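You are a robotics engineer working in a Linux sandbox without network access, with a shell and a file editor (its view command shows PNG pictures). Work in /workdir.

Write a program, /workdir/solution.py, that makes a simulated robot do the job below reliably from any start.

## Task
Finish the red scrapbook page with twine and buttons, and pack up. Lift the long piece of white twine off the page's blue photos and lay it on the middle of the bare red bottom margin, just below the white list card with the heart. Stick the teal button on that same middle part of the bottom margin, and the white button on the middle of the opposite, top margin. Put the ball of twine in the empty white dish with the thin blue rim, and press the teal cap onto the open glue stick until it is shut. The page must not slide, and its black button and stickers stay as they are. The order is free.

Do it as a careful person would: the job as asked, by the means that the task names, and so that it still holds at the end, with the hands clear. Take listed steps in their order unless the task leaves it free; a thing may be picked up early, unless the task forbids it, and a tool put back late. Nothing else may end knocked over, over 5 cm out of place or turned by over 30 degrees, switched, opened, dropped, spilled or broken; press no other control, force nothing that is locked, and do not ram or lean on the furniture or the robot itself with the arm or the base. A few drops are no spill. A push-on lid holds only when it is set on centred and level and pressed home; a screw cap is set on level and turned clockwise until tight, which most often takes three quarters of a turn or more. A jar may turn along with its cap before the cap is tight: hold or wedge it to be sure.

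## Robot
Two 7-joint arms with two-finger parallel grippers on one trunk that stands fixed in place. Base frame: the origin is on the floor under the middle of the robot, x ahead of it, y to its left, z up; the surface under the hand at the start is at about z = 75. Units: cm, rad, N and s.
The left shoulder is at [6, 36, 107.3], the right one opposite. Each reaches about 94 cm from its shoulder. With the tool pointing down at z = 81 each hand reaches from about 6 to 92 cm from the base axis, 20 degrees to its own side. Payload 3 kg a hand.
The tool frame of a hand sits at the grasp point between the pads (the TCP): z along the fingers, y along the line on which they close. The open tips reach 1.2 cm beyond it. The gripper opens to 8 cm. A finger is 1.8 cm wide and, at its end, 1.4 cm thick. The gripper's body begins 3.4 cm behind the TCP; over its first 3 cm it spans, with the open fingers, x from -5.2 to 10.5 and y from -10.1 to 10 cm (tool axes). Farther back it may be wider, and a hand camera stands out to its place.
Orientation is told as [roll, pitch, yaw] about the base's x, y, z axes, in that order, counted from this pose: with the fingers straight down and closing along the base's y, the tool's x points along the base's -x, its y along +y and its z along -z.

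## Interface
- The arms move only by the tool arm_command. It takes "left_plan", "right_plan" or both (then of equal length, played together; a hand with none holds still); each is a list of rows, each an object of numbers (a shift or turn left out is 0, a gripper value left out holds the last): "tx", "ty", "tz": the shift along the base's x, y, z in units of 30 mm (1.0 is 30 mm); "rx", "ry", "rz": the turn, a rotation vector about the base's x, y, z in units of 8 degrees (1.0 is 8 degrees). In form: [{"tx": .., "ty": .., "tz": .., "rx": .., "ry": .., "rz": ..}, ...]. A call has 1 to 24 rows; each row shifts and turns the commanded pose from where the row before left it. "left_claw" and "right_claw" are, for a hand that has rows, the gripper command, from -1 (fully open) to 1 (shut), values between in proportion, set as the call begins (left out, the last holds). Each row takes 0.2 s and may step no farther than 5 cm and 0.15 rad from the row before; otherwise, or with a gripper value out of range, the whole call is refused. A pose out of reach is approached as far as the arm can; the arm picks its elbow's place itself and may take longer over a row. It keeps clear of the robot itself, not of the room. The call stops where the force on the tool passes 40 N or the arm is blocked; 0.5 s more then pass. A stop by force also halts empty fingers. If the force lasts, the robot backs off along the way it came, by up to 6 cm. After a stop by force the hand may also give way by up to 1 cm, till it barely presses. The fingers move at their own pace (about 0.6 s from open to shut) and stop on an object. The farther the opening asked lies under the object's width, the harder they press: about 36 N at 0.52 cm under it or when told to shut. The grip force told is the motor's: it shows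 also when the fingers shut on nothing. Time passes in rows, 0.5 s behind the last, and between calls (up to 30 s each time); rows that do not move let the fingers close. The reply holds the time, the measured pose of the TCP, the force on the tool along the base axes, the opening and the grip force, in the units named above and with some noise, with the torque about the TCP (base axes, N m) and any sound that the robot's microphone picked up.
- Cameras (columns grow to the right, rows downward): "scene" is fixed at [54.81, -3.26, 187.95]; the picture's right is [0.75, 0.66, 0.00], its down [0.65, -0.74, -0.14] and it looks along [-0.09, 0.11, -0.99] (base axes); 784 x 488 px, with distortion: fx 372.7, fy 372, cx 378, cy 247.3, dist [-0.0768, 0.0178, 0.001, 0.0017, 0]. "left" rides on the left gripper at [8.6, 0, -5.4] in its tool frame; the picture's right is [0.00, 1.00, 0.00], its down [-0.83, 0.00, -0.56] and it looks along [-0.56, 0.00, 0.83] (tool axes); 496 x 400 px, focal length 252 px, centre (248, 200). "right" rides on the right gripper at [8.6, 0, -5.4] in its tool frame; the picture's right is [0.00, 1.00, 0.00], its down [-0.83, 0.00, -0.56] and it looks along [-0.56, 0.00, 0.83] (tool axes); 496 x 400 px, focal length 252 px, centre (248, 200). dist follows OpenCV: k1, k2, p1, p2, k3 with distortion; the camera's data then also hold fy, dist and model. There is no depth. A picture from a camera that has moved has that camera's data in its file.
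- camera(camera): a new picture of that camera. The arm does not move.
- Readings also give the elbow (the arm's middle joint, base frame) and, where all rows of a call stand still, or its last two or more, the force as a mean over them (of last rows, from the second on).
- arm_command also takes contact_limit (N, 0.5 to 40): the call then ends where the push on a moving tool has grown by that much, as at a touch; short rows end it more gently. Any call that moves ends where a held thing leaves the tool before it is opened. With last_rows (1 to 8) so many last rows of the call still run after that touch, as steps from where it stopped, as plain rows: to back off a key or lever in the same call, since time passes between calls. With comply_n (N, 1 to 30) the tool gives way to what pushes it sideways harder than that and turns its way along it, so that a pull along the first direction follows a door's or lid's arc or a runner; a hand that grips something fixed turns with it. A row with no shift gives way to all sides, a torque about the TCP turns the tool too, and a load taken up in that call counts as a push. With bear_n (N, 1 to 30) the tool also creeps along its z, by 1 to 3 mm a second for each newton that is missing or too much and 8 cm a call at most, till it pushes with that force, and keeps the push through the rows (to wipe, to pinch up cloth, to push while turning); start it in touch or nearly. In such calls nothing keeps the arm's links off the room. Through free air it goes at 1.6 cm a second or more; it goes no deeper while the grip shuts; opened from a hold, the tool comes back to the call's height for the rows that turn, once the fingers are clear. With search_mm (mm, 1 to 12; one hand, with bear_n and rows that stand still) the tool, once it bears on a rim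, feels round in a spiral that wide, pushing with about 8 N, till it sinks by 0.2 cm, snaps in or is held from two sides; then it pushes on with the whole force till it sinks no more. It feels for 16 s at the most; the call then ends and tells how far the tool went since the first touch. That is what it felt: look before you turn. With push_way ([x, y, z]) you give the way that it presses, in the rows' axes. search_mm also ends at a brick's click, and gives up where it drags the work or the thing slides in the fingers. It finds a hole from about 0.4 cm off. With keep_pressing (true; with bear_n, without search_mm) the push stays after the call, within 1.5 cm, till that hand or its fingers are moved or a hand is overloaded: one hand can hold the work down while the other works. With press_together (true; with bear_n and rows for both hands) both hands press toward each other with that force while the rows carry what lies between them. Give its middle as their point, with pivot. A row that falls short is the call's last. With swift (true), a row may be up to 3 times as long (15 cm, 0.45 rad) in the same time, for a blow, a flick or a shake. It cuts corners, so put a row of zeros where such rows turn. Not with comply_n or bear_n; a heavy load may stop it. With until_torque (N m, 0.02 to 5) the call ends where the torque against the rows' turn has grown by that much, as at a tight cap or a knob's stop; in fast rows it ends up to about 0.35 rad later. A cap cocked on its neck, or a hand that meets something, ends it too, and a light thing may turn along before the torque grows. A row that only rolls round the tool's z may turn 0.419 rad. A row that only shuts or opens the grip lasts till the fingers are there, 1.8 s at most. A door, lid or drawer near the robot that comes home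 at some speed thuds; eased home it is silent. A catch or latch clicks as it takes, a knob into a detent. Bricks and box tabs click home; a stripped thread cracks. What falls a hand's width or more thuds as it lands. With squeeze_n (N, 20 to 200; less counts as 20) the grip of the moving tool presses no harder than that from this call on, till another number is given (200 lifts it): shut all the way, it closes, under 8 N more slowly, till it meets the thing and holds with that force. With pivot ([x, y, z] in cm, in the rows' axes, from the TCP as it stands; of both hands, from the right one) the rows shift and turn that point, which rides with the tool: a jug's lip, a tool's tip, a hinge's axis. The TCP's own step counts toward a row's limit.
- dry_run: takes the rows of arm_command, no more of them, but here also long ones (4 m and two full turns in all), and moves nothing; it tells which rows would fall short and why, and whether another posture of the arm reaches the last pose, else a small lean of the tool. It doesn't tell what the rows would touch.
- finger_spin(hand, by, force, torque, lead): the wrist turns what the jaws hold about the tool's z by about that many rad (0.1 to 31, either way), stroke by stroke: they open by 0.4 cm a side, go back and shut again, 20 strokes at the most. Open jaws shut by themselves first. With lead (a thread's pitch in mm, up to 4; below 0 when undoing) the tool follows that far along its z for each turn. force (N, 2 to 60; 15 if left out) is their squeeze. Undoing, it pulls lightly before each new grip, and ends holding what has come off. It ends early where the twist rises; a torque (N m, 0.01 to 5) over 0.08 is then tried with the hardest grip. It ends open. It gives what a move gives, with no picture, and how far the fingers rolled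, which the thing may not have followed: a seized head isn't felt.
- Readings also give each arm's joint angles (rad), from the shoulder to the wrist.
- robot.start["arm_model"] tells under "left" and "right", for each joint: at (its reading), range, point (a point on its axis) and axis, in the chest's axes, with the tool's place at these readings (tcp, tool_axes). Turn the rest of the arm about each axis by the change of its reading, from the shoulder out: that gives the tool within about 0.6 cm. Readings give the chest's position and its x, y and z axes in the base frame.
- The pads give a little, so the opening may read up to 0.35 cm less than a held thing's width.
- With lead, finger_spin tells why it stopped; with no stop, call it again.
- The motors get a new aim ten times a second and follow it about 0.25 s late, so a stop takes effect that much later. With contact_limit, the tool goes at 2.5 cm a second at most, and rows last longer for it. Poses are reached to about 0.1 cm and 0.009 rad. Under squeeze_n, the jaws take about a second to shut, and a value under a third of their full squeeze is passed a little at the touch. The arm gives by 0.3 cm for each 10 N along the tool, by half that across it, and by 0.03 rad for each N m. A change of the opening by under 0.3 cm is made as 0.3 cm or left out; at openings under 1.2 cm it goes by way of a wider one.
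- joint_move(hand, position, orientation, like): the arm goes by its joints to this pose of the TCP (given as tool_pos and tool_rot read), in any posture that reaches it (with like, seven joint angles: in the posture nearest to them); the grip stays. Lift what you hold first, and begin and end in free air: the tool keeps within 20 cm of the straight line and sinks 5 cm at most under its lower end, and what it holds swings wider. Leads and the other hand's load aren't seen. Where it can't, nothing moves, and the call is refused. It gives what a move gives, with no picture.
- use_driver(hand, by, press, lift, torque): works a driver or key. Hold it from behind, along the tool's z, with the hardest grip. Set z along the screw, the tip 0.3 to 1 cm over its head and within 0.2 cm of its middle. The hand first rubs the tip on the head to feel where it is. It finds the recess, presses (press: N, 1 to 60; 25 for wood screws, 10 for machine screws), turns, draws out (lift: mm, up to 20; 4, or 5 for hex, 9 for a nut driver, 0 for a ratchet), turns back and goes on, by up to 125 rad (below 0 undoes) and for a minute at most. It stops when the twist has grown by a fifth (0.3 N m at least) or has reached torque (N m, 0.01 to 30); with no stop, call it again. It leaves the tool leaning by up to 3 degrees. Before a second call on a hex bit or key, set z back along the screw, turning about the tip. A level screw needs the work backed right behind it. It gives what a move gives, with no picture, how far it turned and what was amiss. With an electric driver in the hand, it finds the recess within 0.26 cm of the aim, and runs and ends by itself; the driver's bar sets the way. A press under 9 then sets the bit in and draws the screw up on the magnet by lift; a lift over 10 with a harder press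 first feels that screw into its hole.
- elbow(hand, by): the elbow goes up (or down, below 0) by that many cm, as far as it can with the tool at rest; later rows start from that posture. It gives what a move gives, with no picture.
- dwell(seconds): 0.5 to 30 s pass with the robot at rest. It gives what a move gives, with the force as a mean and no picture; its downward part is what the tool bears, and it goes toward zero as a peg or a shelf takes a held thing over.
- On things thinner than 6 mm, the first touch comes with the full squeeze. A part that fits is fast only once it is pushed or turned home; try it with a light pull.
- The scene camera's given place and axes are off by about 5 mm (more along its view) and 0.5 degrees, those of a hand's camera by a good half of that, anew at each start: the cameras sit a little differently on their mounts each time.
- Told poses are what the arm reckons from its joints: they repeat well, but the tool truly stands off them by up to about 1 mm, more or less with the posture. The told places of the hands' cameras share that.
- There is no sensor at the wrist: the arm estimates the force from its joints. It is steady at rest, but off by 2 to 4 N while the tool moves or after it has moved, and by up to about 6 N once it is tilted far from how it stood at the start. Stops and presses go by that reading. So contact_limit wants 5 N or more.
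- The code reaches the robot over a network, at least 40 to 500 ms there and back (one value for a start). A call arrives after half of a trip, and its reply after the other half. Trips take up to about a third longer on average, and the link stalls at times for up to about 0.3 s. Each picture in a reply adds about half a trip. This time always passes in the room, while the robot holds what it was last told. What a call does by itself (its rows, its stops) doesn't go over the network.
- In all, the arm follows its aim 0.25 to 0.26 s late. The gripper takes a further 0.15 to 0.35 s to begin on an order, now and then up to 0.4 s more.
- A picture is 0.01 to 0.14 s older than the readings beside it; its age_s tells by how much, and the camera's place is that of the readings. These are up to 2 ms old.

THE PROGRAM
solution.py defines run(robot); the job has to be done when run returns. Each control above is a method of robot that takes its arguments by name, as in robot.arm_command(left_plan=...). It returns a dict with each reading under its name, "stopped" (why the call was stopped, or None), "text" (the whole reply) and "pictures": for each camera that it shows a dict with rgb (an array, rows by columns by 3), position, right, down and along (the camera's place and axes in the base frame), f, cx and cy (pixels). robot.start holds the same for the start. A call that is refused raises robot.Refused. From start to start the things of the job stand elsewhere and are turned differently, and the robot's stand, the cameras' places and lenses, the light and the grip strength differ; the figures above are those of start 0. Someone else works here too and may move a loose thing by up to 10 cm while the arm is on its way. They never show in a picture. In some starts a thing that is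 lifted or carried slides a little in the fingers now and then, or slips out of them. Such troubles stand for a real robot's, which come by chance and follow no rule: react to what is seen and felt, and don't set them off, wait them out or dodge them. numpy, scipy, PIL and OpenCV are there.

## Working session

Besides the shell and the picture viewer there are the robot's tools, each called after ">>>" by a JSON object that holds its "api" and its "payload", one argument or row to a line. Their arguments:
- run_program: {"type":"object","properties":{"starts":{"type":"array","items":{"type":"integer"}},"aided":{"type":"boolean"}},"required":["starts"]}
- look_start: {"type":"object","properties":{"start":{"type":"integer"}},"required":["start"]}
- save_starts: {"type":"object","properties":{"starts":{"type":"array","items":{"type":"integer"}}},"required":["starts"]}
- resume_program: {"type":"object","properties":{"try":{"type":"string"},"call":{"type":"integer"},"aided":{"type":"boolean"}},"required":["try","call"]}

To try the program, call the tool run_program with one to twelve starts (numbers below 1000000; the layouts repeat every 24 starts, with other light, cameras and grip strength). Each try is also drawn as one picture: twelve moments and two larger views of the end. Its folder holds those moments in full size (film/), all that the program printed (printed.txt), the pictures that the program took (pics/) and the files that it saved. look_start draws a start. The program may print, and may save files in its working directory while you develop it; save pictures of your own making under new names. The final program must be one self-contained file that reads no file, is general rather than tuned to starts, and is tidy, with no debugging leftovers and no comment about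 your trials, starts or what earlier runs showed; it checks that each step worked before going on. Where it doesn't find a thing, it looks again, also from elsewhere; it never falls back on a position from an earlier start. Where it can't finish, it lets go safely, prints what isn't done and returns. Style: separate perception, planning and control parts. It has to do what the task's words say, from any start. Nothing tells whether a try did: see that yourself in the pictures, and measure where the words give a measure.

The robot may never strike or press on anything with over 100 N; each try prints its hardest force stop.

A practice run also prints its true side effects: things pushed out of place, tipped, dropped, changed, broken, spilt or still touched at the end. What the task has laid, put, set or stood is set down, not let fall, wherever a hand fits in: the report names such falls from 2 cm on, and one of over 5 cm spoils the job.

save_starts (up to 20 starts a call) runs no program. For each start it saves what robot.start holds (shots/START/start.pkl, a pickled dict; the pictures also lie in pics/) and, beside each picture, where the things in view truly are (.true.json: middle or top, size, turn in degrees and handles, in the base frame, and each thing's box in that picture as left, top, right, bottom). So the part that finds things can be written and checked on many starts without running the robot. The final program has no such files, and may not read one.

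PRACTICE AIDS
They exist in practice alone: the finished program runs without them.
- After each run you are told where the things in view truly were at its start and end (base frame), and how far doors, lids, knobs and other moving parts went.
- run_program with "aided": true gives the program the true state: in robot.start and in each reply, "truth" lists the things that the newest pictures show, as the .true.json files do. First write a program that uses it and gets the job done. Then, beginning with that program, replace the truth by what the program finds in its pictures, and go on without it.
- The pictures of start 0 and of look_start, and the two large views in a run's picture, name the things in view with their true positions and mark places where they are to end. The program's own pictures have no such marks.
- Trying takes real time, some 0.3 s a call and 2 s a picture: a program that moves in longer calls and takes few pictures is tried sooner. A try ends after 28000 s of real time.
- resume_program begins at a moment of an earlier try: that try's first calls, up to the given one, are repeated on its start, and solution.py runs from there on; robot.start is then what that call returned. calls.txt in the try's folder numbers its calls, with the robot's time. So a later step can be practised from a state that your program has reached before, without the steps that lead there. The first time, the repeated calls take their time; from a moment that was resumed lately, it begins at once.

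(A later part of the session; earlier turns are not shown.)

```bash
cd /workdir && cat src/2_page.py src/4_control.py
```

```text
# ======================================================================================
# Perception: the page and the twine
# ======================================================================================

class Page:
    """Where the page lies. Its own axes point to its top and to its left."""

    def __init__(self, middle, angle):
        self.middle, self.angle = np.asarray(middle, float), wrapped(angle)
        self.axes = heading(angle + np.array([0, np.pi / 2]))

    def place(self, local):
        return self.middle + np.asarray(local) @ self.axes

    def local(self, xy):
        return (np.asarray(xy)[..., :2] - self.middle) @ self.axes.T

    def outside(self, patch, xy):
        """How far places lie outside a patch; below 0 inside it."""
        return (np.abs(self.local(xy) - patch.middle) - patch.half).max(axis=-1)

    def covers(self, xy):
        return np.abs(self.local(xy)).max(axis=-1) < PAGE_HALF

    def level(self, xy, grown=0.0):
        """The height of the topmost paper at these places, were each layer so much wider all round."""
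        return np.max([np.where(self.outside(patch, xy) < grown, top, TABLE) for patch, top in LAYERS],
                      axis=0)


def find_page(view):
    """The middle of the largest red area, and the page if that area is all of it."""
    chart = Chart(view, view.origin[:2], 45, TABLE, 8)
    red = ((chart.blur(redness(chart.colour), 0.1) > 0.2) * chart.seen).astype(np.uint8)
    red = cv2.morphologyEx(red, cv2.MORPH_CLOSE, np.ones((5, 5)))
    _, labels, stats, _ = cv2.connectedComponentsWithStats(red)
    if len(stats) < 2 or stats[1:, cv2.CC_STAT_AREA].max() < 40 * chart.scale ** 2:
        return None, None
    cells = np.argwhere(labels == 1 + stats[1:, cv2.CC_STAT_AREA].argmax())
    middle, size, degrees = cv2.minAreaRect(cells.astype(np.float32))
    middle = chart.place(middle)
    if np.abs(np.array(size) / chart.scale - 2 * PAGE_HALF).max() > 0.9:
        return middle, None
    pale = (saturation(chart.colour) < 0.15) * chart.colour.min(axis=-1) * chart.seen
    ways = [Page(middle, np.radians(degrees) + quarter * np.pi / 2) for quarter in range(4)]
    return middle, max(ways, key=lambda page: pale[page.outside(LIST_CARD, chart.places) < 0].mean())


def paleness(chart):
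    """High on white, low on all that is dark or coloured."""
    return np.minimum(chart.colour.min(axis=-1), 1.5)


def ridges(chart, image, count=16):
    """For so many directions, how far a line as thin as twine stands out of the image."""
    reach = int(0.5 * chart.scale)
    places = np.moveaxis(np.mgrid[-reach:reach + 1, -reach:reach + 1], 0, -1) / chart.scale
    layers = []
    for along in heading(np.arange(count) * np.pi / count):
        across = np.array([-along[1], along[0]])
        stroke = np.exp(-0.5 * ((places @ along / 0.2) ** 2 + (places @ across / 0.04) ** 2))
        smooth = cv2.filter2D(image, -1, (stroke / stroke.sum()).astype(np.float32))
        sides = np.maximum(chart.shifted(smooth, 0.27 * across), chart.shifted(smooth, -0.27 * across))
        layers.append((smooth - sides) * chart.seen)
    return np.array(layers)


def follow_ridge(chart, evidence, known, angles):
    """Extends the line `known` (cells) from its last cell, setting out at one of the angles.

    It goes on for as long as that pays, up to the twine's length. Gives the line and the gain.
    """
    width = 150
    turns = np.array([0, -0.07, 0.07, -0.16, 0.16, -0.27, 0.27, -0.4, 0.4])
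    paths, angles, gains = np.array([known] * len(angles)), np.array(angles), np.zeros(len(angles))
    best, best_gain = known, 0.0
    for _ in range(len(known), int((TWINE_LENGTH + 1.0) / TRACE_STEP)):
        parent = np.repeat(np.arange(len(paths)), len(turns))
        turn = np.tile(turns, len(paths))
        angles = angles[parent] + turn
        tips = paths[parent, -1] + TRACE_STEP * chart.scale * heading(angles)
        rows, columns = np.clip(np.round(tips), 0, np.array(evidence.shape[1:]) - 1).astype(int).T
        layer = np.round(angles / np.pi * len(evidence)).astype(int) % len(evidence)
        value = np.where(distance(np.c_[rows, columns], tips) < 1, evidence[layer, rows, columns], -1)
        if paths.shape[1] > 5:
            retraced = distance(paths[parent, :-5], tips[:, None]).min(axis=1) < 0.22 * chart.scale
            value = np.where(retraced, np.minimum(value, 0), value)
        gains = gains[parent] + value - 0.25 - 2.0 * turn ** 2
        order = np.argsort(-gains)
        _, first = np.unique(np.c_[rows // 2, columns // 2, layer][order], axis=0, return_index=True)
        keep = order[np.sort(first)[:width]]
        paths = np.concatenate([paths[parent[keep]], tips[keep, None]], axis=1)
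        angles, gains = angles[keep], gains[keep]
        if gains[0] > best_gain:
            best, best_gain = paths[0], gains[0]
        elif gains[0] < best_gain - 4:
            break
    return best, best_gain


def trace_twine(chart, evidence, allowed):
    """The best line of at most the twine's length that starts in the allowed cells, or None."""
    strength = chart.blur(evidence.max(axis=0), 0.05) * allowed
    best, best_gain = None, 0.0
    for cell, _ in chart.peaks(strength, 0.4, apart=2.0, most=8):
        angle = evidence[(slice(None), *cell)].argmax() * np.pi / len(evidence)
        line, ahead = follow_ridge(chart, evidence, np.array([cell], float), [angle])
        line, behind = follow_ridge(chart, evidence, line[::-1], [angle + np.pi])
        if ahead + behind > best_gain:
            best, best_gain = line, ahead + behind
    if best_gain < 15:
        return None
    for _ in range(4):      # past a hairpin bend at either end, the line may go on in any direction
        longer, gain = follow_ridge(chart, evidence, best[::-1], np.arange(16) * np.pi / 8)
        best = longer if gain > 5 else best[::-1]
    return chart.place(best)


def find_twine_on_photos(view, page):
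    """The twine's line where it lies on the photos, whose straight borders are left out."""
    chart = Chart(view, page.place(PHOTOS.middle), PHOTOS.half + 4, TABLE + 0.5, 20, page.axes)
    pale = paleness(chart)
    straight = np.maximum(*(cv2.morphologyEx(cv2.dilate(pale, np.ones((3, 3))), cv2.MORPH_OPEN,
                                             np.ones(shape)) for shape in ((1, 91), (201, 1))))
    layers = ridges(chart, pale - np.minimum(pale, straight))
    blue = chart.ring_mean(chart.colour[..., 2] > 2 * chart.colour[..., 0], 0.3, 0.6) > 0.7
    allowed = blue & (page.outside(PHOTOS, chart.places) < 0)
    if not allowed.any():
        return None
    contrast = max(np.percentile(layers.max(axis=0)[allowed], 99), 0.15)
    white = np.percentile(pale[allowed], 99)
    too_dark = ramp(pale, 0.65 * white, 0.35 * white)
    return trace_twine(chart, np.clip(layers / (0.7 * contrast), 0, 1) - 2 * too_dark, allowed)


def page_chart(view, page, patch):
    """A patch of the page with all that is near it."""
    return Chart(view, page.place(patch.middle), np.maximum(patch.half + 5, (9, 13)), TABLE + 0.2, 20,
                 page.axes)


def drift(chart, before):
    """How far the print in a chart lies from that in an earlier one, along the chart's axes.

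    Gives None if the two do not match.
    """
    reach = int(1.5 * chart.scale)
    new, old = ((c.blur(c.light, 0.08) - c.blur(c.light, 0.5)) * cv2.erode(c.seen, np.ones((21, 21)))
                for c in (chart, before))
    match = cv2.matchTemplate(new, old[reach:-reach, reach:-reach], cv2.TM_CCORR_NORMED)
    match = cv2.resize(match, None, fx=5, fy=5, interpolation=cv2.INTER_CUBIC)
    peak = np.array(np.unravel_index(match.argmax(), match.shape))
    return ((peak - 2) / 5 - reach) / chart.scale if match.max() > 0.4 else None


def find_laid_twine(chart, before):
    """The twine's line in a chart, told from the print by a chart of the same place without it."""
    offset = drift(chart, before)
    if offset is None:
        return None
    pale, old = paleness(chart), chart.shifted(paleness(before), -offset)
    seen = chart.seen * (chart.shifted(before.seen, -offset) > 0.99)
    relit = np.uint8(np.clip(128 + 100 * np.log((pale + 0.05) / (old + 0.05)) * seen, 0, 255))
    old = old * np.exp(chart.blur(cv2.medianBlur(relit, 31).astype(np.float32) - 128, 0.3) / 100)
    change = (pale - old) * seen
    white = np.percentile(old[seen > 0], 90)
    room = chart.blur(np.maximum(white - old, 0), 0.05)
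    lighter = ridges(chart, change) / (0.45 * room + 0.03 * white)
    rough, printed = (np.abs(image - chart.blur(image, 0.15)) for image in (change, old))
    roughened = chart.blur(rough, 0.07) / (0.02 * white + 0.6 * chart.blur(printed, 0.15))
    on_white = ramp(room, 0.3 * white, 0.15 * white)
    evidence = np.clip(lighter, 0, 1) * (1 - on_white) + np.clip(roughened - 0.4, 0, 0.8) * on_white
    missing = ramp(change / (room + 0.01), 0.3, 0.1) * (1 - on_white) * seen
    inner = cv2.erode(seen, np.ones((13, 13)), borderValue=0)
    return trace_twine(chart, (evidence - 1.5 * missing) * inner, 1 - on_white)


# ======================================================================================
# Control
# ======================================================================================

class Trouble(Exception):
    """A step did not go as planned; it may be tried again."""


class OutOfReach(Trouble):
    """A hand fell short of its pose without meeting anything."""


class Arm:
    """One arm with its gripper and camera.

    Rows are steps from the pose last commanded, so the arm keeps `base`, where it takes that
    pose to be. `aim` is where the hand is meant to be.
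    """

    FAST, CARRY, SLOW, CREEP = 4.5, 2.0, 0.7, 0.07      # cm a row

    def __init__(self, robot, side):
        self.robot, self.side, self.reading = robot, side, robot.start
        model = robot.start["arm_model"][side]
        self.reach = Reach(np.add(robot.start["chest position"], model["point"][0]), model["range"][-1])
        self.easy_posture = model["at"]
        self.aim = self._rebase()
        seat = self.aim.xyz + tool_axes(self.base_rotation) @ HandCamera.SEAT
        self.camera = HandCamera(np.array(robot.start["pictures"][side]["position"]) - seat)

    def read(self, name):
        return np.array(self.reading[f"{self.side}_{name}"], float)

    @property
    def opening(self):
        return float(self.read("grip_width"))

    def _rebase(self):
        """Goes on from the pose that the arm reads, and gives it."""
        self.base_rotation = Rotation.from_euler("xyz", self.read("tool_rot"))
        matrix = self.base_rotation.as_matrix()
        yaw, tilt = np.arctan2(-matrix[0, 1], matrix[1, 1]), np.arctan2(-matrix[2, 0], matrix[2, 2])
        self.base = self.reach.unwound(Pose(self.read("tool_pos"), yaw, tilt))
        return self.base

    def _steps(self, poses, pace, turn):
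        return [step for a, b in zip((self.base, *poses), poses) for step in a.steps_to(b, pace, turn)]

    def _rows(self, steps):
        rows, xyz, rotation = [], self.base.xyz, self.base_rotation
        for pose in steps:
            shift = (pose.xyz - xyz) / 3
            spin = np.degrees((pose.rotation * rotation.inv()).as_rotvec()) / 8
            rows.append(dict(zip(("tx", "ty", "tz", "rx", "ry", "rz"), map(float, (*shift, *spin)))))
            xyz, rotation = pose.xyz, pose.rotation
        return rows

    def _call(self, control, **arguments):
        try:
            return control(**arguments)
        except self.robot.Refused as refusal:
            raise Trouble(f"the robot refused: {refusal}") from refusal

    def _command(self, rows, **options):
        self.reading = self._call(self.robot.arm_command, **{f"{self.side}_plan": rows}, **options)
        return self.reading["stopped"]

    def _follow(self, poses, pace, rest, **options):
        """Plays the rows through these poses. Gives why it was stopped on the way, or None."""
        steps = self._steps(poses, pace, 0.14 if pace >= self.CARRY else 0.08) + [poses[-1]] * rest
        for first in range(0, len(steps), 24):
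            part = steps[first:first + 24]
            stopped = self._command(self._rows(part), **options)
            if stopped or distance(self.read("tool_pos"), part[-1].xyz) > 1.5:
                self.aim = self._rebase()
                return stopped
            self.aim, self.base, self.base_rotation = part[-1], part[-1], part[-1].rotation
        return None

    def reaches(self, *poses):
        """Whether the arm can go through these poses from where it is."""
        rows = self._rows(self._steps(poses, 40.0, 0.7)[:24])
        return "fall short" not in self._call(self.robot.dry_run, **{f"{self.side}_plan": rows})["text"]

    def move(self, *poses, pace=FAST, **options):
        """Moves through poses in free air, and settles at the last."""
        stopped = self._follow(poses, pace, 2, **options)
        stands, goal = self._rebase(), poses[-1]
        if stopped:
            raise Trouble(f"the {self.side} hand was {stopped}")
        askew = (self.base_rotation * goal.rotation.inv()).magnitude()
        if distance(stands.xyz, goal.xyz) > 0.5 or askew > 0.05:
            self.aim = stands
            raise OutOfReach(f"the {self.side} hand did not get to {np.round(goal.xyz, 1)}")

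    def travel(self, goal):
        """Goes to a pose; unless that is close, by way of the safe height."""
        start = self.aim
        if distance(start.xyz, goal.xyz) < 1.5 and abs(goal.yaw - start.yaw) < 0.1:
            return self.move(goal, pace=self.SLOW)
        up, over = (pose.at_height(max(pose.xyz[2], SAFE_HEIGHT)) for pose in (start, goal))
        return self.move(up, *self.reach.swing(up, over), goal)

    def descend(self, pose):
        """Goes down to a pose among things, ready to stop at a touch."""
        self.move(pose, pace=0.4, contact_limit=8.0)

    def lower_to_touch(self, lowest):
        """Creeps down till it touches. Gives the TCP's height then, or None."""
        stopped = self._follow([self.aim.at_height(lowest)], self.CREEP, 0, contact_limit=5.0)
        return float(self.aim.xyz[2]) if stopped else None

    def press(self, force):
        """Presses straight down for a moment on what it touches. Gives the TCP's height then."""
        self._command([{}] * 8, bear_n=force, push_way=[0.0, 0.0, -1.0])
        self.aim = self._rebase()
        return float(self.aim.xyz[2])

    def back_off(self, height):
        """Rises by about so much after a touch or a push."""
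        self._follow([self.aim.raised(height)], self.SLOW, 2)
        self.aim = self._rebase()

    def go_to_rest(self):
        """Goes to the pose of rest; from a twisted posture, by the joints."""
        rest = self.reach.rest_pose()
        try:
            self.travel(rest)
            if abs(self.read("joint angles")[2] - self.easy_posture[2]) < 1.0:
                return
        except OutOfReach:
            self.back_off(max(rest.xyz[2] - self.aim.xyz[2], 0.5))
        self.reading = self._call(self.robot.joint_move, hand=self.side, position=rest.xyz.tolist(),
                                  orientation=[0.0, 0.0, 0.0], like=self.easy_posture)
        self.aim = self._rebase()

    def grip(self, opening, squeeze=200):
        """Sets the fingers and gives the opening that they come to."""
        self._command([{}], squeeze_n=squeeze, **{f"{self.side}_claw": float(1 - 2 * opening / OPEN)})
        return self.opening

    def picture(self):
        return self._call(self.robot.camera, camera=self.side)["pictures"][self.side]

    def look(self):
        return View(self.picture(), self.camera, self.opening)
```

```bash
cd /workdir && cat src/3_plan.py
```

```text
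# ======================================================================================
# Planning
# ======================================================================================

class Pose(namedtuple("Pose", "xyz yaw tilt")):
    """A pose of a hand whose fingers close along a level line.

    The camera is on the side opposite to the heading `yaw`; `tilt` leans the tips toward it.
    """

    @property
    def rotation(self):
        return Rotation.from_euler("yz", [self.tilt, self.yaw])

    @property
    def axes(self):
        return tool_axes(self.rotation)

    def at_height(self, height):
        return self._replace(xyz=at(self.xyz, height))

    def over(self, xy):
        return self._replace(xyz=at(xy, self.xyz[2]))

    def shifted(self, by):
        return self.over(self.xyz[:2] + by)

    def raised(self, by):
        return self._replace(xyz=self.xyz + by * UP)

    def steps_to(self, goal, pace, turn):
        """The poses on the straight way to a goal, no more than a pace and a turn apart."""
        angle = np.hypot(goal.yaw - self.yaw, goal.tilt - self.tilt)
        count = int(np.ceil(max(distance(self.xyz, goal.xyz) / pace, angle / turn, 1)))
        return [Pose(*(a + (b - a) * share for a, b in zip(self, goal)))
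                for share in np.arange(1, count + 1) / count]


SAFE_HEIGHT = TABLE + 15.0      # with the TCP this high, the hand passes over all that is in its way
LEVEL_VIEW = 0.6                # the tilt at which the camera looks straight down


class Reach:
    """Where an arm gets to, reckoned from the place of its wrist and the roll of its hand."""

    NEAREST, FARTHEST = 22.0, 70.3          # from the shoulder to the wrist
    WRIST_BEHIND, WRIST_ASIDE = 20.7, 8.8   # from the TCP to the wrist
    UPPER_ARM, FOREARM, KINK = 32.7, 39.3, 0.21     # the forearm's axis dips by KINK under its line
    ACROSS = 24.0                           # how far the hand may go on the other arm's side

    def __init__(self, shoulder, roll_range):
        self.shoulder, self.side = shoulder, np.sign(shoulder[1])
        self.roll_middle, self.roll_half = -np.mean(roll_range), np.ptp(roll_range) / 2

    def azimuth(self, xy):
        return np.arctan2(xy[1] - self.shoulder[1], xy[0] - self.shoulder[0])

    def span(self, xy):
        return distance(xy[:2], self.shoulder[:2])

    def unwound(self, pose):
        """The same pose with its yaw counted so that the wrist can roll there."""
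        middle = self.azimuth(pose.xyz) + self.roll_middle
        return pose._replace(yaw=middle + wrapped(pose.yaw - middle))

    def slack(self, pose):
        """About how many cm a pose lies within the arm's reach; below 0 out of it."""
        fingers = pose.axes[:, 2]
        flange = pose.xyz - self.WRIST_BEHIND * fingers - self.shoulder
        aside = flange - (flange @ fingers) * fingers
        wrist = flange - self.WRIST_ASIDE * aside / np.linalg.norm(aside)
        stretch = np.linalg.norm(wrist)
        roll = abs(pose.yaw - self.azimuth(pose.xyz) - self.roll_middle)
        return min(stretch - self.NEAREST, self.FARTHEST - stretch,
                   12 * (self._bend(wrist, fingers) - 0.1), 20 * (self.roll_half - 0.3 - roll),
                   self.side * pose.xyz[1] + self.ACROSS)

    def _bend(self, wrist, fingers):
        """How far the hand is bent down from the forearm. A straight wrist would flip over."""
        stretch, level = np.linalg.norm(wrist), np.linalg.norm(wrist[:2])
        cosine = (stretch ** 2 + self.FOREARM ** 2 - self.UPPER_ARM ** 2) / (2 * stretch * self.FOREARM)
        pitch = np.arctan2(wrist[2], level) - np.arccos(min(cosine, 1.0)) - self.KINK
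        return np.append(np.sin(pitch) * wrist[:2] / level, -np.cos(pitch)) @ fingers

    def slack_above(self, pose):
        """The least slack on the way straight up from a pose to the safe height."""
        return min(self.slack(pose.at_height(z)) for z in np.linspace(pose.xyz[2], SAFE_HEIGHT, 3))

    def swing(self, start, goal):
        """The poses on an arc round the shoulder from one pose to another."""
        ends = np.array([(self.span(p.xyz), self.azimuth(p.xyz), p.xyz[2], p.yaw, p.tilt)
                         for p in (start, goal)])
        count = int(np.ceil(np.abs((ends[1] - ends[0])[[1, 3]] / (0.3, 0.42)).max() + 1e-6))
        return [self.within(Pose(at(self.shoulder[:2] + span * heading(azimuth), z), yaw, tilt))
                for span, azimuth, z, yaw, tilt in np.linspace(*ends, count + 1)[1:-1]] + [goal]

    def within(self, pose):
        """The pose, moved toward or away from the shoulder as far as it takes to be in reach."""
        outward = heading(self.azimuth(pose.xyz))
        return max((pose.shifted(by * outward) for by in sorted(range(-16, 17), key=abs)),
                   key=lambda option: min(self.slack(option), 0.7))

    def viewpoint(self, xy, height, along=None):
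        """A pose that has the camera that high, looking straight down on a place or near it.

        If it can, the hand lies along the given heading, either way.
        """
        inward = -heading(self.azimuth(xy))
        for back in np.arange(0, 40, 2.0):
            rated = []
            for turn in wrapped(np.arange(16) * np.pi / 8):
                yaw = self.azimuth(xy) + turn
                pose = Pose(at(xy + back * inward + 0.08 * height * heading(yaw), TABLE + height),
                            yaw, LEVEL_VIEW)
                pose = self.unwound(pose._replace(xyz=pose.xyz - pose.axes @ HandCamera.SEAT))
                awry = 0.0 if along is None else abs(np.sin(yaw - along))
                rated.append((min(self.slack_above(pose), 3.0) - 0.3 * abs(turn) - awry, pose))
            merit, pose = max(rated, key=lambda pair: pair[0])
            if merit > 0.5:
                break
        return pose

    def rest_pose(self):
        return Pose(self.shoulder + (32.0, 14.0 * self.side, 1.0), 0.0, 0.0)


Obstacle = namedtuple("Obstacle", "xy radius top")      # an upright cylinder on the table


def box_points(*sides):
    return np.array(list(itertools.product(
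        *(np.linspace(low, high, int(np.ceil((high - low) / 1.2)) + 1) for low, high in sides))))


HAND_BODY = np.vstack([box_points(*box) for box in (
    ((-1.9, 1.9), (-10.1, 10.1), (-5.0, -3.4)), ((-3.1, 3.1), (-10.1, 10.1), (-10.7, -5.5)),
    ((-5.2, -2.9), (-1.6, 1.6), (-8.3, -4.3)), ((-4.5, 4.5), (-4.5, 4.5), (-14.0, -10.7)),
    ((7.0, 10.7), (-1.9, 1.9), (-8.6, -4.7)), ((3.0, 8.0), (-1.0, 1.0), (-10.0, -7.0)))])
FINGER = np.vstack([box_points((-0.9, 0.9), (0.0, 1.4), (-0.5, TIP)),
                    box_points((-1.2, 1.2), (0.0, 2.7), (-3.4, -0.8))])


def hand_points(opening):
    """Points (tool axes) that fill the hand."""
    finger = FINGER + (0, opening / 2, 0)
    return np.vstack([HAND_BODY, finger, finger * (1, -1, 1)])


def clearance(pose, points, obstacles):
    """The least gap between obstacles and points that ride with the hand."""
    points = pose.xyz + points @ pose.axes.T
    return min((np.maximum(distance(points[:, :2], o.xy) - o.radius, points[:, 2] - o.top).min()
                for o in obstacles), default=np.inf)


def tip_depth(tilt):
    """How far the lowest edge of the fingertips lies under the TCP."""
    return TIP * np.cos(tilt) + 0.9 * abs(np.sin(tilt))


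def fingertips_on(point, yaw, tilt):
    """The pose that has the lowest part of the fingertips on a point."""
    pose = Pose(point + tip_depth(tilt) * UP, yaw, tilt)
    return pose.shifted(-(pose.axes @ (-0.75 * min(tilt / 0.4, 1), 0, TIP))[:2])


# How each thing is held: the opening to go round it, the squeeze, the opening that it reads
# when held, and how far it is lifted at the least.
Grasp = namedtuple("Grasp", "opening squeeze width lift")
GRASPS = {
    "ball": Grasp(OPEN, 20, 6.3, 4.0),
    "cap": Grasp(4.6, 25, 2.4, 9.4),
    "teal button": Grasp(4.0, 25, 2.2, 2.0),
    "white button": Grasp(4.6, 25, 2.9, 2.0),
}
HOVER = {"ball": 6.0, "cap": 5.0, "teal button": 5.0, "white button": 5.0}
CAP_HOLD = 3.0          # the TCP's height over the foot of the held cap
TIP_GAP = 0.08          # the fingertips' height over the foot of a held button


def holding_pose(name, foot, yaw, tilt):
    """The pose of a hand that holds a thing whose foot has its middle at that point."""
    if name == "cap":
        return Pose(foot + CAP_HOLD * UP, yaw, tilt)
    if name == "ball":
        pose = Pose(foot + SIZES["ball"].height / 2 * UP, yaw, tilt)
        return pose._replace(xyz=pose.xyz - 0.85 * pose.axes[:, 2])
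    return fingertips_on(foot + TIP_GAP * UP, yaw, tilt)


# A place for a thing's foot, what it costs to use it, and the hand's yaw that suits it, if any.
Spot = namedtuple("Spot", "foot cost yaw", defaults=(0.0, None))


def best_hold(reach, name, spots, tilt, obstacles):
    """The merit, pose and foot of the best hold of that tilt on a thing at one of the spots."""
    points, best = hand_points(GRASPS[name].opening), (-np.inf, None, None)
    for foot, cost, suits in spots:
        for turn in np.arange(24) * np.pi / 12:
            pose = reach.unwound(holding_pose(name, foot, reach.azimuth(foot) + turn, tilt))
            slack = reach.slack_above(pose)
            twist = 0.1 * abs(wrapped(turn)) + 0.3 * tilt * abs(np.sin(turn))
            merit = 0.35 * min(slack, 2.5) - cost - twist
            if suits is not None:
                merit -= 0.5 * abs(np.sin(pose.yaw - suits))
            if slack > 0 and merit + 2 > best[0]:
                room = clearance(pose, points, obstacles)
                if room > 0.2 and merit + min(room, 2) > best[0]:
                    best = merit + min(room, 2), pose, foot
    return best


Transfer = namedtuple("Transfer", "side pick place goal")


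def plan_transfers(reaches, name, foot, spots, pick_obstacles, place_obstacles):
    """Ways to take a thing upright from where it stands to one of the spots, the best first."""
    rated = []
    for (side, reach), tilt in itertools.product(reaches.items(), (0.0, 0.3, 0.45, 0.6, 0.7)):
        first, pick, _ = best_hold(reach, name, [Spot(foot)], tilt, pick_obstacles)
        if pick is not None:
            second, place, goal = best_hold(reach, name, spots, tilt, place_obstacles)
            if place is not None:
                hides_stick = name == "cap" and tilt > 0.5
                merit = first + second - 2.0 * tilt - 0.01 * reach.span(foot) - 3.0 * hides_stick
                rated.append((merit, Transfer(side, pick, place, goal)))
    return [transfer for _, transfer in sorted(rated, key=lambda pair: -pair[0])]


def carry_route(reach, name, start, goal, pick, obstacles):
    """The lowest clear way for a held thing, from over one pose to over another."""
    radius = SIZES[name].radius
    foot = pick.xyz - holding_pose(name, np.zeros(3), pick.yaw, pick.tilt).xyz
    rim = (at(foot[:2] + radius * compass(16), foot[2]) - pick.xyz) @ pick.axes
    points = np.vstack([hand_points(2 * radius), rim])
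    for height in np.arange(pick.xyz[2] + GRASPS[name].lift, SAFE_HEIGHT + 4):
        route = [start.at_height(height)] + reach.swing(start.at_height(height), goal.at_height(height))
        poses = [pose for a, b in zip(route, route[1:]) for pose in a.steps_to(b, 1.5, 0.15)]
        ends = min(clearance(pose, points, obstacles) for pose in (route[0], route[-1]))
        if min(clearance(pose, points, obstacles) for pose in poses) >= min(1.5, ends) - 1e-6:
            break
    return route


def top_margin_spots(page):
    """The middle of the top margin and, for an arm that does not reach it, places near it."""
    offsets = [(0, 0)] + [(-0.3 * step, side * step) for step in (0.7, 1.4, 2.0, 2.6, 3.2, 3.8)
                          for side in (-1, 1)]
    return [Spot(at(page.place(TOP_MARGIN.middle + offset), PAGE_TOP), cost=1.2 * abs(offset[1]))
            for offset in offsets]


def button_spot(page, twine):
    """The most central place on the bottom margin that the twine leaves for the teal button.

    Gives the place and the gap there between the button and the twine.
    """
    radius = SIZES["teal button"].radius
    offsets = np.array(list(itertools.product(
        *(np.linspace(-half, half, 41) for half in BOTTOM_MARGIN.half - (radius - 0.2, radius)))))
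    places = page.place(BOTTOM_MARGIN.middle + offsets)
    gaps = distance(places[:, None], twine[None]).min(axis=1) - radius - 0.1
    best = (4 * np.minimum(gaps, 0.35) - np.linalg.norm(offsets / BOTTOM_MARGIN.half, axis=1)).argmax()
    return places[best], gaps[best]


# The twine is springy and keeps its bends: a long straight leg and a hook. Taken where the hook
# begins and drawn along as it is let down, it comes to lie in that shape, its leg along the margin.
HOLD_AT = 15.6          # where it is taken, from its straight end
LAY_PATH = ((0.3, -9.0), (0.6, 3.3), (0.6, 4.1))    # of the hand: up and left of the margin's middle
LAY_ANGLE = -0.7        # the heading on the page of the part that is held
PINCH_OPENING = 1.0
PINCH_TIP = box_points((-0.8, 0.8), (0.4, 2.0), (TIP, TIP))


def hook_last(twine):
    """The twine's line from its straight leg to its hook; and 1 if that curls right, else -1."""
    leg = min(int(9.0 / TRACE_STEP), len(twine) - 1)
    if distance(twine[0], twine[leg]) < distance(twine[-1], twine[-1 - leg]):
        twine = twine[::-1]
    angles = np.unwrap(np.arctan2(*np.diff(twine[::3], axis=0).T[::-1]))
    return twine, 1 if angles[-3:].mean() < angles[:3].mean() else -1


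def pinches(page, twine, obstacles):
    """Where both fingertips get down to the paper that the twine lies on, clear of all else.

    A tip that stood on the page alone would drag it. Gives the point's index and the pose there.
    """
    for index in range(4, len(twine) - 4):
        xy, along = twine[index - 2:index + 3].mean(axis=0), twine[index + 4] - twine[index - 4]
        level = page.level(xy)
        pose = Pose(at(xy, level + TIP), np.arctan2(along[1], along[0]), 0.0)
        tips = pose.xyz + np.array([PINCH_TIP, PINCH_TIP * (1, -1, 1)]) @ pose.axes.T
        lengthwise, aside = np.abs((twine - xy) @ pose.axes[:2, :2]).T
        if (all((page.level(tips, grown).max(axis=1) == level).all() for grown in (-0.5, 0.25))
                and min(page.outside(patch, tips).min() for patch in KEEP_OFF) > 0.1
                and not ((lengthwise < 1.0) & (aside > 0.4) & (aside < 2.1)).any()
                and clearance(pose, hand_points(PINCH_OPENING), obstacles) > 0.2):
            yield index, pose


def lay_route(page, held_at, curl):
    """The poses that lay the hanging twine along the bottom margin."""
    first, low, last = page.place(BOTTOM_MARGIN.middle + np.multiply(LAY_PATH, (1, curl)))
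    hanging = max(held_at, TWINE_LENGTH - held_at) - 3.0
    stations = (first, hanging + 2.0), (first, hanging), (low, 3.5), (last, 0.7), (last, 0.25)
    yaw = page.angle + curl * LAY_ANGLE
    return [Pose(at(xy, TABLE + TIP + height), yaw, 0.0) for xy, height in stations]


def twine_side(reaches, page):
    """The arm that gets both to the photos and along the bottom margin."""
    def slack(side):
        places = [page.place(PHOTOS.middle)] + [pose.xyz for pose in lay_route(page, HOLD_AT, 1)]
        return min(reaches[side].slack(Pose(at(xy, TABLE + TIP), reaches[side].azimuth(xy), 0.0))
                   for xy in places)

    return max(("right", "left"), key=lambda side: min(slack(side), 2.0))


def either_way(reach, poses, obstacles):
    """These poses, or all of them half a turn round, whichever suits the arm; None if neither does."""
    def merit(way):
        room = min(clearance(pose, hand_points(PINCH_OPENING), obstacles) for pose in way)
        return min(*map(reach.slack_above, way), 4 * (room - 0.2))

    best = max(([reach.unwound(pose._replace(yaw=pose.yaw + turn)) for pose in poses]
                for turn in (0, np.pi)), key=merit)
    return best if merit(best) > 0 else None


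def plan_lay(reach, page, twine, obstacles):
    """The pose that pinches the twine and the poses that then lay it, or None."""
    twine, curl = hook_last(twine)
    options = [(index * TRACE_STEP, pose) for index, pose in pinches(page, twine, obstacles)]
    ways = (either_way(reach, [pose] + lay_route(page, held_at, curl), obstacles)
            for held_at, pose in sorted(options, key=lambda option: abs(option[0] - HOLD_AT)))
    return next(filter(None, ways), None)


def twine_give(twine, index, stiffness=400.0):
    """How each point of the lying twine follows fingers that shift (x, y) and turn one of them.

    The twine bends so as to drag little over the paper. The result is points by 2 by 3.
    """
    count = len(twine)
    swings = (twine[:, None] - twine[None])[..., ::-1] * (-1, 1)        # of a point, about a point
    away = np.arange(count) - index
    beyond = (away[:, None] * away[None] > away[None] ** 2) & (np.abs(away[None]) * TRACE_STEP > 0.7)
    bending = (swings * beyond[..., None]).transpose(0, 2, 1).reshape(2 * count, count)
    rigid = np.dstack([np.tile(np.eye(2), (count, 1, 1)), swings[:, index]]).reshape(2 * count, 3)
    bends = np.linalg.solve(bending.T @ bending + stiffness * np.eye(count), -bending.T @ rigid)
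    return (rigid + bending @ bends).reshape(count, 2, 3)


def untidiness(page, twines, spot):
    """How far lines stray from the bottom margin, and into the room for the button at a spot."""
    beyond = np.abs(page.local(twines) - BOTTOM_MARGIN.middle) - (BOTTOM_MARGIN.half - 0.4)
    stray = np.linalg.norm(np.maximum(beyond, 0) * (1.0, 0.6), axis=-1)
    crowding = np.maximum(SIZES["teal button"].radius + 0.45 - distance(twines, spot), 0)
    return stray.mean(axis=-1) + 0.2 * stray.max(axis=-1) + 0.3 * crowding.max(axis=-1)


def twine_is_on_margin(page, twine, share, depth):
    """Whether that share of the twine lies on the bottom margin, and its middle that far within."""
    return (page.outside(BOTTOM_MARGIN, twine.mean(axis=0)) < -depth
            and (page.outside(BOTTOM_MARGIN, twine) < 0.1).sum() * TRACE_STEP >= share * TWINE_LENGTH)


def twine_is_tidy(page, twine):
    return (twine_is_on_margin(page, twine, share=0.68, depth=1.0) and page.covers(twine).mean() > 0.85
            and button_spot(page, twine)[1] > 0.15)


def plan_nudge(reach, page, twine, obstacles):
    """The two poses between which a short move tidies the twine most, or None if none helps."""
    steps = np.arange(-3.0, 3.1, 0.4)
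    moves = np.array([(*(shift @ page.axes), turn) for shift in itertools.product(steps, steps)
                      for turn in (-0.5, -0.25, 0.0, 0.25, 0.5)])
    effort = 0.02 * np.linalg.norm(moves * (1, 1, 3), axis=1)
    spot = button_spot(page, twine)[0]
    best, least = None, untidiness(page, twine, spot) - 0.02
    for index, pose in list(pinches(page, twine, obstacles))[::2]:
        moved = twine + np.einsum("pij,mj->mpi", twine_give(twine, index), moves)
        costs = untidiness(page, moved, spot) + effort
        if costs.min() < least:
            *shift, turn = moves[costs.argmin()]
            way = either_way(reach, [pose, pose.shifted(shift)._replace(yaw=pose.yaw + turn)], obstacles)
            if way and abs(way[1].yaw - way[0].yaw) < np.pi:
                best, least = way, costs.min()
    return best
```

```bash
cd /workdir && cat src/5_job.py
```

```text
# ======================================================================================
# The job
# ======================================================================================

class Job:
    """Keeps what is known of the table, and does the steps."""

    TRIES = 4
    NUDGES = 3
    SURVEY = {"left": ((38, 45), (54, 45), (54, 18), (44, 30), (37, 14)),       # places to look down on
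              "right": ((38, -8), (54, -8), (54, -32), (45, -20), (38, -32))}

    def __init__(self, robot):
        self.arms = {side: Arm(robot, side) for side in ("left", "right")}
        self.reaches = {side: arm.reach for side, arm in self.arms.items()}
        self.working = None     # the arm that is not at rest
        self.held = None        # the name of the thing in its hand, and the pose that picked it
        self.places = {}        # where each loose thing was last seen
        self.page = None
        self.page_home = None   # where its middle was first seen
        self.earlier = {}       # charts of parts of the page from before the twine was moved
        self.twine = None       # the twine's line as last seen
        self.laid = {}          # how each button was brought to its margin
        self.pressed = set()    # the stick and the buttons, once they are pressed
        self.survey_shifts = itertools.cycle(((0, 0), (-5, 7), (4, -7), (9, 5)))

    # ---- getting about

    def use(self, side):
        """Gives that arm, with the other one out of its way."""
        if self.working is not self.arms[side]:
            self.rest()
        self.working = self.arms[side]
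        return self.working

    def rest(self):
        for arm in self.arms.values():
            if distance(arm.aim.xyz, arm.reach.rest_pose().xyz) > 2:
                arm.go_to_rest()
        self.working = None

    def arm_for(self, xy):
        if self.working and self.working.reach.side * xy[1] > -10:
            return self.working
        return self.use("left" if xy[1] > 5 else "right")

    def obstacles(self, *without):
        tops = {"ball": DISH_FLOOR + SIZES["ball"].height}
        if "cap" not in self.places:
            tops["stick"] = TABLE + CAP_SEAT + SIZES["cap"].height
        return [Obstacle(xy, SIZES[name].radius + 0.1, tops.get(name, TABLE + SIZES[name].height))
                for name, xy in self.places.items() if name not in without]

    def foot(self, name):
        """The middle of a thing's underside, where it was last seen."""
        xy = self.places[name]
        if name == "ball" and distance(xy, self.places.get("dish", np.inf)) < 3:
            return at(xy, DISH_FLOOR)
        return at(xy, PAGE_TOP if self.page and self.page.covers(xy) else TABLE)

    # ---- looking

    def look_down_on(self, xy, height, arm=None, along=None):
        arm = arm or self.arm_for(xy)
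        arm.travel(arm.reach.viewpoint(xy, height, along))
        if arm.opening < OPEN - 0.5:
            arm.grip(OPEN)
        return arm.look()

    def survey(self):
        """Views of the near part of the table, each time from elsewhere. They calibrate the cameras."""
        views, shift = [], next(self.survey_shifts)
        for side, stands in self.SURVEY.items():
            arm, pictures = self.use(side), []
            arm.grip(OPEN)
            for xy in stands:
                arm.travel(arm.reach.viewpoint(np.add(xy, shift), 30))
                pictures.append(arm.picture())
            arm.camera.calibrate(pictures)
            views += [View(picture, arm.camera, OPEN) for picture in pictures]
        return views

    def note(self, names, views):
        """Notes where the views show these things."""
        for name in names:
            self.places.pop(name, None)
            if name in ("stick", "cap") and "teal button" in self.places:       # it has their colour
                radius, height = SIZES["teal button"]
                for view in views:
                    view.hide(cylinder(self.foot("teal button"), radius + 0.3, 0.0, height))
            xy = most_agreed([s for view in views for s in find(name, view, view.origin[:2], 28)])
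            if xy is not None:
                self.places[name] = xy

    def search(self, name):
        """Looks for a thing round where it was last seen, and then all over."""
        if name in self.places:
            last = self.places[name]
            self.note([name], [self.look_down_on(np.maximum(last + offset, (28, -np.inf)), 26)
                               for offset in ((-4, 0), (3, 7), (3, -7))])
        if name not in self.places:
            self.note([name], self.survey())
        if name not in self.places:
            raise Trouble(f"the {name} is not to be seen")

    def inspect(self, name):
        """Looks at a thing from close above, and searches for it if it is not there."""
        for _ in range(3):
            if name in self.places:
                aside = (3, 6) if name == "stick" else (0, 0)       # its glue hides its neck from above
                view = self.look_down_on(self.places[name] + aside, 14 + SIZES[name].height)
                seen = find(name, view, self.places[name], 3.0, self.foot(name)[2])
                if seen:
                    self.places[name] = seen[0].xy
                    return
            self.search(name)
        raise Trouble(f"the {name} does not show from close by")

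    def page_view(self, page, patch):
        arm = self.use(twine_side(self.reaches, page))
        return self.look_down_on(page.place(patch.middle), 18, arm, page.angle)

    def locate_page(self):
        """Finds the page from high above, and then its exact place from close by."""
        near = np.array([68.0, 0.0])
        for offset in ((0, 0), (0, 0), (-6, 4), (-6, -4), (0, 18), (0, -18)):
            overview = self.look_down_on(near + offset, 40)
            middle, page = find_page(overview)
            if page:
                break
            near = near if middle is None else middle
        else:
            raise Trouble("the page is not to be seen")
        view = self.page_view(page, BOTTOM_MARGIN)
        shift = drift(*(page_chart(each, page, BOTTOM_MARGIN) for each in (view, overview)))
        if shift is None:
            raise Trouble("the page does not show from close by")
        self.page = Page(page.place(shift), page.angle)
        if self.page_home is None:
            self.page_home = self.page.middle
            self.earlier["margin"] = page_chart(view, self.page, BOTTOM_MARGIN)
        return view

    def track_page(self):
        """Makes sure of the page's place. Gives a view of its bottom margin."""
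        if self.page is None:
            return self.locate_page()
        view = self.page_view(self.page, BOTTOM_MARGIN)
        shift = drift(page_chart(view, self.page, BOTTOM_MARGIN), self.earlier["margin"])
        if shift is None:
            return self.locate_page()
        self.page = Page(self.page.place(shift), self.page.angle)
        return view

    def page_has_stayed(self):
        self.track_page()
        return distance(self.page.middle, self.page_home) < 1.0

    # ---- picking, carrying and setting down

    def choose_transfer(self, name, spots, target):
        transfers = plan_transfers(self.reaches, name, self.foot(name), spots,
                                   self.obstacles(name), self.obstacles(name, target))
        for transfer in transfers[:5]:
            arm = self.use(transfer.side)
            hover = transfer.pick.raised(HOVER[name])
            try:
                arm.travel(hover)
            except OutOfReach:
                self.rest()
                continue
            above = transfer.place.at_height(SAFE_HEIGHT)
            if arm.reaches(transfer.pick, hover, *arm.reach.swing(hover, above), transfer.place):
                return transfer
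        raise Trouble(f"no hand can take the {name} to its place")

    def approach(self, name, spots, target=None):
        """Hovers over a thing till two looks agree on its place. Gives the way to take it."""
        transfer, steady = None, False
        for _ in range(10):
            if name not in self.places:
                self.search(name)
            if transfer is None:
                transfer, steady = self.choose_transfer(name, spots, target), False
                self.working.grip(GRASPS[name].opening)
            arm, expected = self.working, self.places[name]
            seen = find(name, arm.look(), expected, 2.0, self.foot(name)[2])
            if not seen:
                self.search(name)
                transfer = None
                continue
            self.places[name], shift = seen[0].xy, seen[0].xy - expected
            transfer = transfer._replace(pick=transfer.pick.shifted(shift))
            if steady and np.linalg.norm(shift) < 0.15:
                return transfer
            arm.travel(transfer.pick.raised(HOVER[name]))
            transfer, steady = transfer if np.linalg.norm(shift) < 1 else None, True
        raise Trouble(f"the {name} was not seen at rest")

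    def holds(self, name):
        return abs(self.working.opening - GRASPS[name].width) < 0.25 * GRASPS[name].width

    def pick_up(self, name, transfer, target=None):
        """Takes the thing under the hand and carries it over its place."""
        arm, pick = self.working, transfer.pick
        if name.endswith("button"):
            arm.descend(pick.raised(1.0))
            touch = arm.lower_to_touch(pick.xyz[2] - 0.6)
            if touch is None or touch > pick.xyz[2] + 0.25:
                raise Trouble(f"the fingertips did not come down beside the {name}")
            arm.back_off(TIP_GAP)
        else:
            arm.descend(pick)
        arm.grip(0.0, GRASPS[name].squeeze)
        if not self.holds(name):
            raise Trouble(f"the fingers shut to {arm.opening:.1f} cm, not on the {name}")
        self.held = name, pick
        self.carry(transfer.place, target)

    def carry(self, goal, target=None):
        arm, (name, pick) = self.working, self.held
        route = carry_route(arm.reach, name, arm.aim, goal, pick, self.obstacles(name, target))
        arm.move(route[0], pace=arm.SLOW)
        if self.holds(name):
            arm.move(*route[1:], pace=arm.CARRY)
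        if not self.holds(name):
            raise Trouble(f"the {name} slipped out of the fingers")

    def set_down(self, height):
        """Lowers the held thing till it bears, which is expected at that height of the TCP."""
        arm = self.working
        if arm.aim.xyz[2] > height + 2.5:
            arm.descend(arm.aim.at_height(height + 2.0))
        touch = arm.lower_to_touch(height - 1.0)
        if touch is None:
            raise Trouble(f"the {self.held[0]} met nothing to stand on")
        return touch

    def let_go(self):
        arm, (name, _) = self.working, self.held
        arm.grip(min(arm.opening + 1.0, OPEN) if name.endswith("button") else GRASPS[name].opening)
        self.held, self.places[name] = None, arm.aim.xyz[:2]
        arm.back_off(HOVER[name])

    def put_back(self):
        """Sets down what the hand still holds, where it was picked up."""
        if self.held and self.holds(self.held[0]):
            pick = self.held[1]
            self.carry(pick)
            self.set_down(pick.xyz[2])
            self.let_go()

    def withdraw(self):
        """Lets go, low over what is under the hand, and takes the hand up."""
        arm = self.working
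        if arm is None:
            return
        if self.held:
            if self.holds(self.held[0]):
                arm.lower_to_touch(self.held[1].xyz[2] - 0.5)
            self.places[self.held[0]], self.held = arm.aim.xyz[:2], None
        arm.grip(min(arm.opening + 1.0, OPEN))
        arm.back_off(max(SAFE_HEIGHT - arm.aim.xyz[2], 1.0))

    # ---- the ball

    def ball_is_packed(self):
        if "ball" not in self.places:
            return False
        for aside in ((0, 0), (4, 2)):
            view = self.look_down_on(self.places["ball"] + aside, 24)
            for dish in find_dish(view, self.places["ball"], 11, least_seen=0.6, empty=False):
                for ball in find("ball", view, dish.xy, 2.0, DISH_FLOOR):
                    self.places.update(dish=dish.xy, ball=ball.xy)
                    return True
        return False

    def pack_ball(self):
        self.inspect("dish")
        transfer = self.approach("ball", [Spot(at(self.places["dish"], DISH_FLOOR))], "dish")
        self.pick_up("ball", transfer, "dish")
        arm = self.working
        view = arm.look()
        ball = arm.aim.xyz + transfer.goal - transfer.place.xyz
        view.hide(cylinder(ball, SIZES["ball"].radius, 0.5, SIZES["ball"].height - 0.5))
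        seen = find_dish(view, ball[:2], 3.0, least_seen=0.3)
        if not seen:
            raise Trouble("the dish is not under the ball")
        self.places["dish"] = seen[0].xy
        arm.travel(arm.aim.shifted(seen[0].xy - ball[:2]))
        self.set_down(transfer.place.xyz[2])
        self.let_go()

    # ---- the glue stick

    def stick_is_shut(self):
        if "stick" not in self.pressed:
            return False
        for aside in ((3, 6), (3, -6)):
            view = self.look_down_on(self.places["stick"] + aside, 24)
            for stick in find_upright(SHUT_STICK_SHAPE, view, self.places["stick"], 11):
                if stick.score > 0.75:
                    self.places["stick"] = stick.xy
                    return True
        return False

    def line_up_cap(self):
        """Brings the held cap close over the stick. Gives the hand's pose with the cap home."""
        arm, foot = self.working, -CAP_HOLD * UP
        for count in range(8):
            view = arm.look()
            cap = find_held_cap(view, view.tcp + foot)
            if cap is None:
                raise Trouble("the cap does not show between the fingers")
            foot = cap - view.tcp
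            view.hide(cylinder(cap, SIZES["cap"].radius + 0.05, 0.0, SIZES["cap"].height))
            seen = find("stick", view, cap[:2], 3.0)
            if not seen:
                raise Trouble("the stick is not under the cap")
            self.places["stick"] = seen[0].xy
            miss = seen[0].xy - cap[:2]
            home = arm.aim.over(view.tcp[:2] + miss).at_height(TABLE + CAP_SEAT - foot[2])
            if count and np.linalg.norm(miss) < 0.06 + 0.03 * count:
                return home
            arm.travel(home.raised(SIZES["stick"].height - CAP_SEAT + 1.3))
        raise Trouble("the cap did not come to rest over the stick")

    def slide_cap_on(self, home):
        """Lowers the cap over the stick's neck; where its rim catches, again a little aside."""
        arm, seat = self.working, home.xyz[2]
        for aside in np.vstack([np.zeros((2, 2)), 0.1 * compass(6), 0.18 * compass(8)]):
            touch = arm.lower_to_touch(seat - 0.5)
            if touch is None or touch > seat + 1.7:
                break
            if touch < seat + 0.7:
                return
            arm.back_off(0.4)
            arm.move(home.shifted(aside).at_height(touch + 0.4), pace=arm.SLOW)
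        raise Trouble("the cap did not go over the neck of the stick")

    def shut_stick(self):
        self.pressed.discard("stick")
        self.inspect("stick")
        transfer = self.approach("cap", [Spot(at(self.places["stick"], TABLE + CAP_SEAT))], "stick")
        self.pick_up("cap", transfer, "stick")
        arm = self.working
        home = self.line_up_cap()
        self.slide_cap_on(home)
        if arm.press(15.0) > home.xyz[2] + 0.3:
            raise Trouble("the cap did not go home")
        arm.back_off(0.35)
        self.let_go()
        self.places.pop("cap")
        self.pressed.add("stick")

    # ---- the twine

    def find_twine(self):
        """Looks for the twine where the page has changed, and else on the photos."""
        self.twine = None
        view = self.track_page()
        if "photos" in self.earlier:
            chart = page_chart(view, self.page, BOTTOM_MARGIN)
            self.twine = find_laid_twine(chart, self.earlier["margin"])
        if self.twine is None:
            view = self.page_view(self.page, PHOTOS)
            chart = page_chart(view, self.page, PHOTOS)
            if "photos" in self.earlier:
                self.twine = find_laid_twine(chart, self.earlier["photos"])
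            if self.twine is None:
                self.twine = find_twine_on_photos(view, self.page)
            self.earlier.setdefault("photos", chart)
        if self.twine is None:
            raise Trouble("the twine is not to be seen")
        return self.twine

    def pinch(self, pose):
        """Takes the twine between the fingertips."""
        arm = self.working
        arm.travel(pose.raised(2.5))
        arm.grip(PINCH_OPENING)
        arm.descend(pose.raised(0.7))
        touch = arm.lower_to_touch(pose.xyz[2] - 0.5)
        if touch is None or touch > pose.xyz[2] + 0.3:
            raise Trouble("the fingertips did not come down beside the twine")
        arm.grip(0.0)

    def release_twine(self):
        self.working.grip(PINCH_OPENING)
        self.working.back_off(3.0)

    def carry_twine(self):
        """Lifts the twine whole and lays it along the bottom margin."""
        arm = self.working
        way = plan_lay(arm.reach, self.page, self.twine, self.obstacles())
        if way is None:
            raise Trouble("the fingers do not get at the twine")
        pinch, over, *laying = way
        self.pinch(pinch)
        arm.move(pinch.at_height(over.xyz[2]), pace=1.5)
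        arm.move(over, pace=arm.CARRY)
        arm.move(*laying, pace=arm.SLOW)
        self.release_twine()

    def nudge_twine(self, start, goal):
        """Moves a part of the twine a little way, close above the page."""
        self.pinch(start)
        self.working.move(start.raised(0.5), goal.raised(0.5), goal.raised(0.25), pace=0.4)
        self.release_twine()

    def twine_is_laid(self):
        twine = self.find_twine()
        return twine_is_on_margin(self.page, twine, share=0.5, depth=0.5)

    def lay_twine(self):
        self.find_twine()
        self.carry_twine()
        for _ in range(self.NUDGES):
            twine = self.find_twine()
            if twine_is_tidy(self.page, twine) or self.page.outside(BOTTOM_MARGIN, twine).mean() > 1.0:
                return
            way = plan_nudge(self.working.reach, self.page, twine, self.obstacles())
            if way is None:
                return
            self.nudge_twine(*way)

    # ---- the buttons

    def button_lies_on(self, name, margin):
        """Looks for a button where it was laid, and tells whether it is on its margin."""
        if name not in self.laid:
            return False
        transfer = self.laid[name]
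        arm = self.use(transfer.side)
        for height in (HOVER[name], HOVER[name] + 4):
            arm.travel(transfer.place.raised(height))
            arm.grip(GRASPS[name].opening)
            seen = find(name, arm.look(), transfer.goal[:2], 3.0, PAGE_TOP)
            if seen:
                self.places[name] = seen[0].xy
                return self.page.outside(margin, seen[0].xy) < -0.2
        return False

    def button_is_stuck(self, name, margin):
        return name in self.pressed and self.button_lies_on(name, margin)

    def lay_button(self, name, margin):
        if margin is TOP_MARGIN:
            spots = top_margin_spots(self.page)
        else:
            xy = (self.page.place(margin.middle) if self.twine is None
                  else button_spot(self.page, self.twine)[0])
            spots = [Spot(at(xy, PAGE_TOP), yaw=self.page.angle)]
        transfer = self.approach(name, spots)
        if distance(self.places[name], transfer.goal[:2]) > 0.6:
            self.pick_up(name, transfer)
            self.set_down(transfer.place.xyz[2])
            self.let_go()
        self.laid[name] = transfer

    def stick_button(self, name, margin):
        self.pressed.discard(name)
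        if self.page is None:
            self.locate_page()
        if not self.button_lies_on(name, margin):
            self.laid.pop(name, None)
            self.lay_button(name, margin)
            if not self.button_lies_on(name, margin):
                raise Trouble(f"the {name} does not lie on its margin")
        arm = self.working
        face = at(self.places[name], PAGE_TOP + SIZES[name].height)
        top = fingertips_on(face, arm.aim.yaw, arm.aim.tilt)
        arm.grip(0.0)
        arm.descend(top.raised(1.0))
        if arm.lower_to_touch(top.xyz[2] - 0.8) is None:
            raise Trouble(f"the fingertips did not meet the {name}")
        arm.press(10.0)
        arm.back_off(4.0)
        self.pressed.add(name)

    # ---- all of it

    def safely(self, aim, action):
        """Gives what an action gives, or False after trouble, with the hands made safe."""
        try:
            return action()
        except Trouble as trouble:
            print(f"To {aim}: {trouble}.")
        for remedy in (self.put_back, self.withdraw, self.rest):
            try:
                remedy()
            except Trouble as trouble:
                print(f"In getting clear: {trouble}.")
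        return False

    def attempt(self, aim, do, is_done):
        """Does a step till it is seen to be done. Tells whether it is."""
        for _ in range(self.TRIES):
            self.safely(aim, do)
            if self.safely(aim, is_done):
                return True
        return False

    def run(self):
        steps = [("put the ball in the dish", self.pack_ball, self.ball_is_packed),
                 ("shut the glue stick", self.shut_stick, self.stick_is_shut),
                 ("lay the twine", self.lay_twine, self.twine_is_laid)]
        steps += [(f"stick on the {name}", partial(self.stick_button, name, margin),
                   partial(self.button_is_stuck, name, margin))
                  for name, margin in (("teal button", BOTTOM_MARGIN), ("white button", TOP_MARGIN))]
        self.safely("look over the table", lambda: self.note(SIZES, self.survey()))
        for step in steps:
            self.attempt(*step)
        undone = [aim for aim, do, is_done in steps[::-1]
                  if not (self.safely(aim, is_done) or self.attempt(aim, do, is_done))]
        if not self.safely("check the page", self.page_has_stayed):
            undone.append("keep the page from sliding")
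        self.safely("take the hands away", self.rest)
        print("Not done: " + "; ".join(undone) + "." if undone else "All done.")


def run(robot):
    Job(robot).run()
```

```bash
cd /workdir && (time python dev_mock.py 0.05 0 8) 2>&1 | tail -20 && cp built.py solution.py && cp built.py ckpt_027.py && python -m pyflakes solution.py
```

```text
All done.
start 0 calls 183 time 399
All done.
start 8 calls 183 time 399

real	0m3.861s
user	0m4.209s
sys	0m0.135s
python3.13: No module named pyflakes
```

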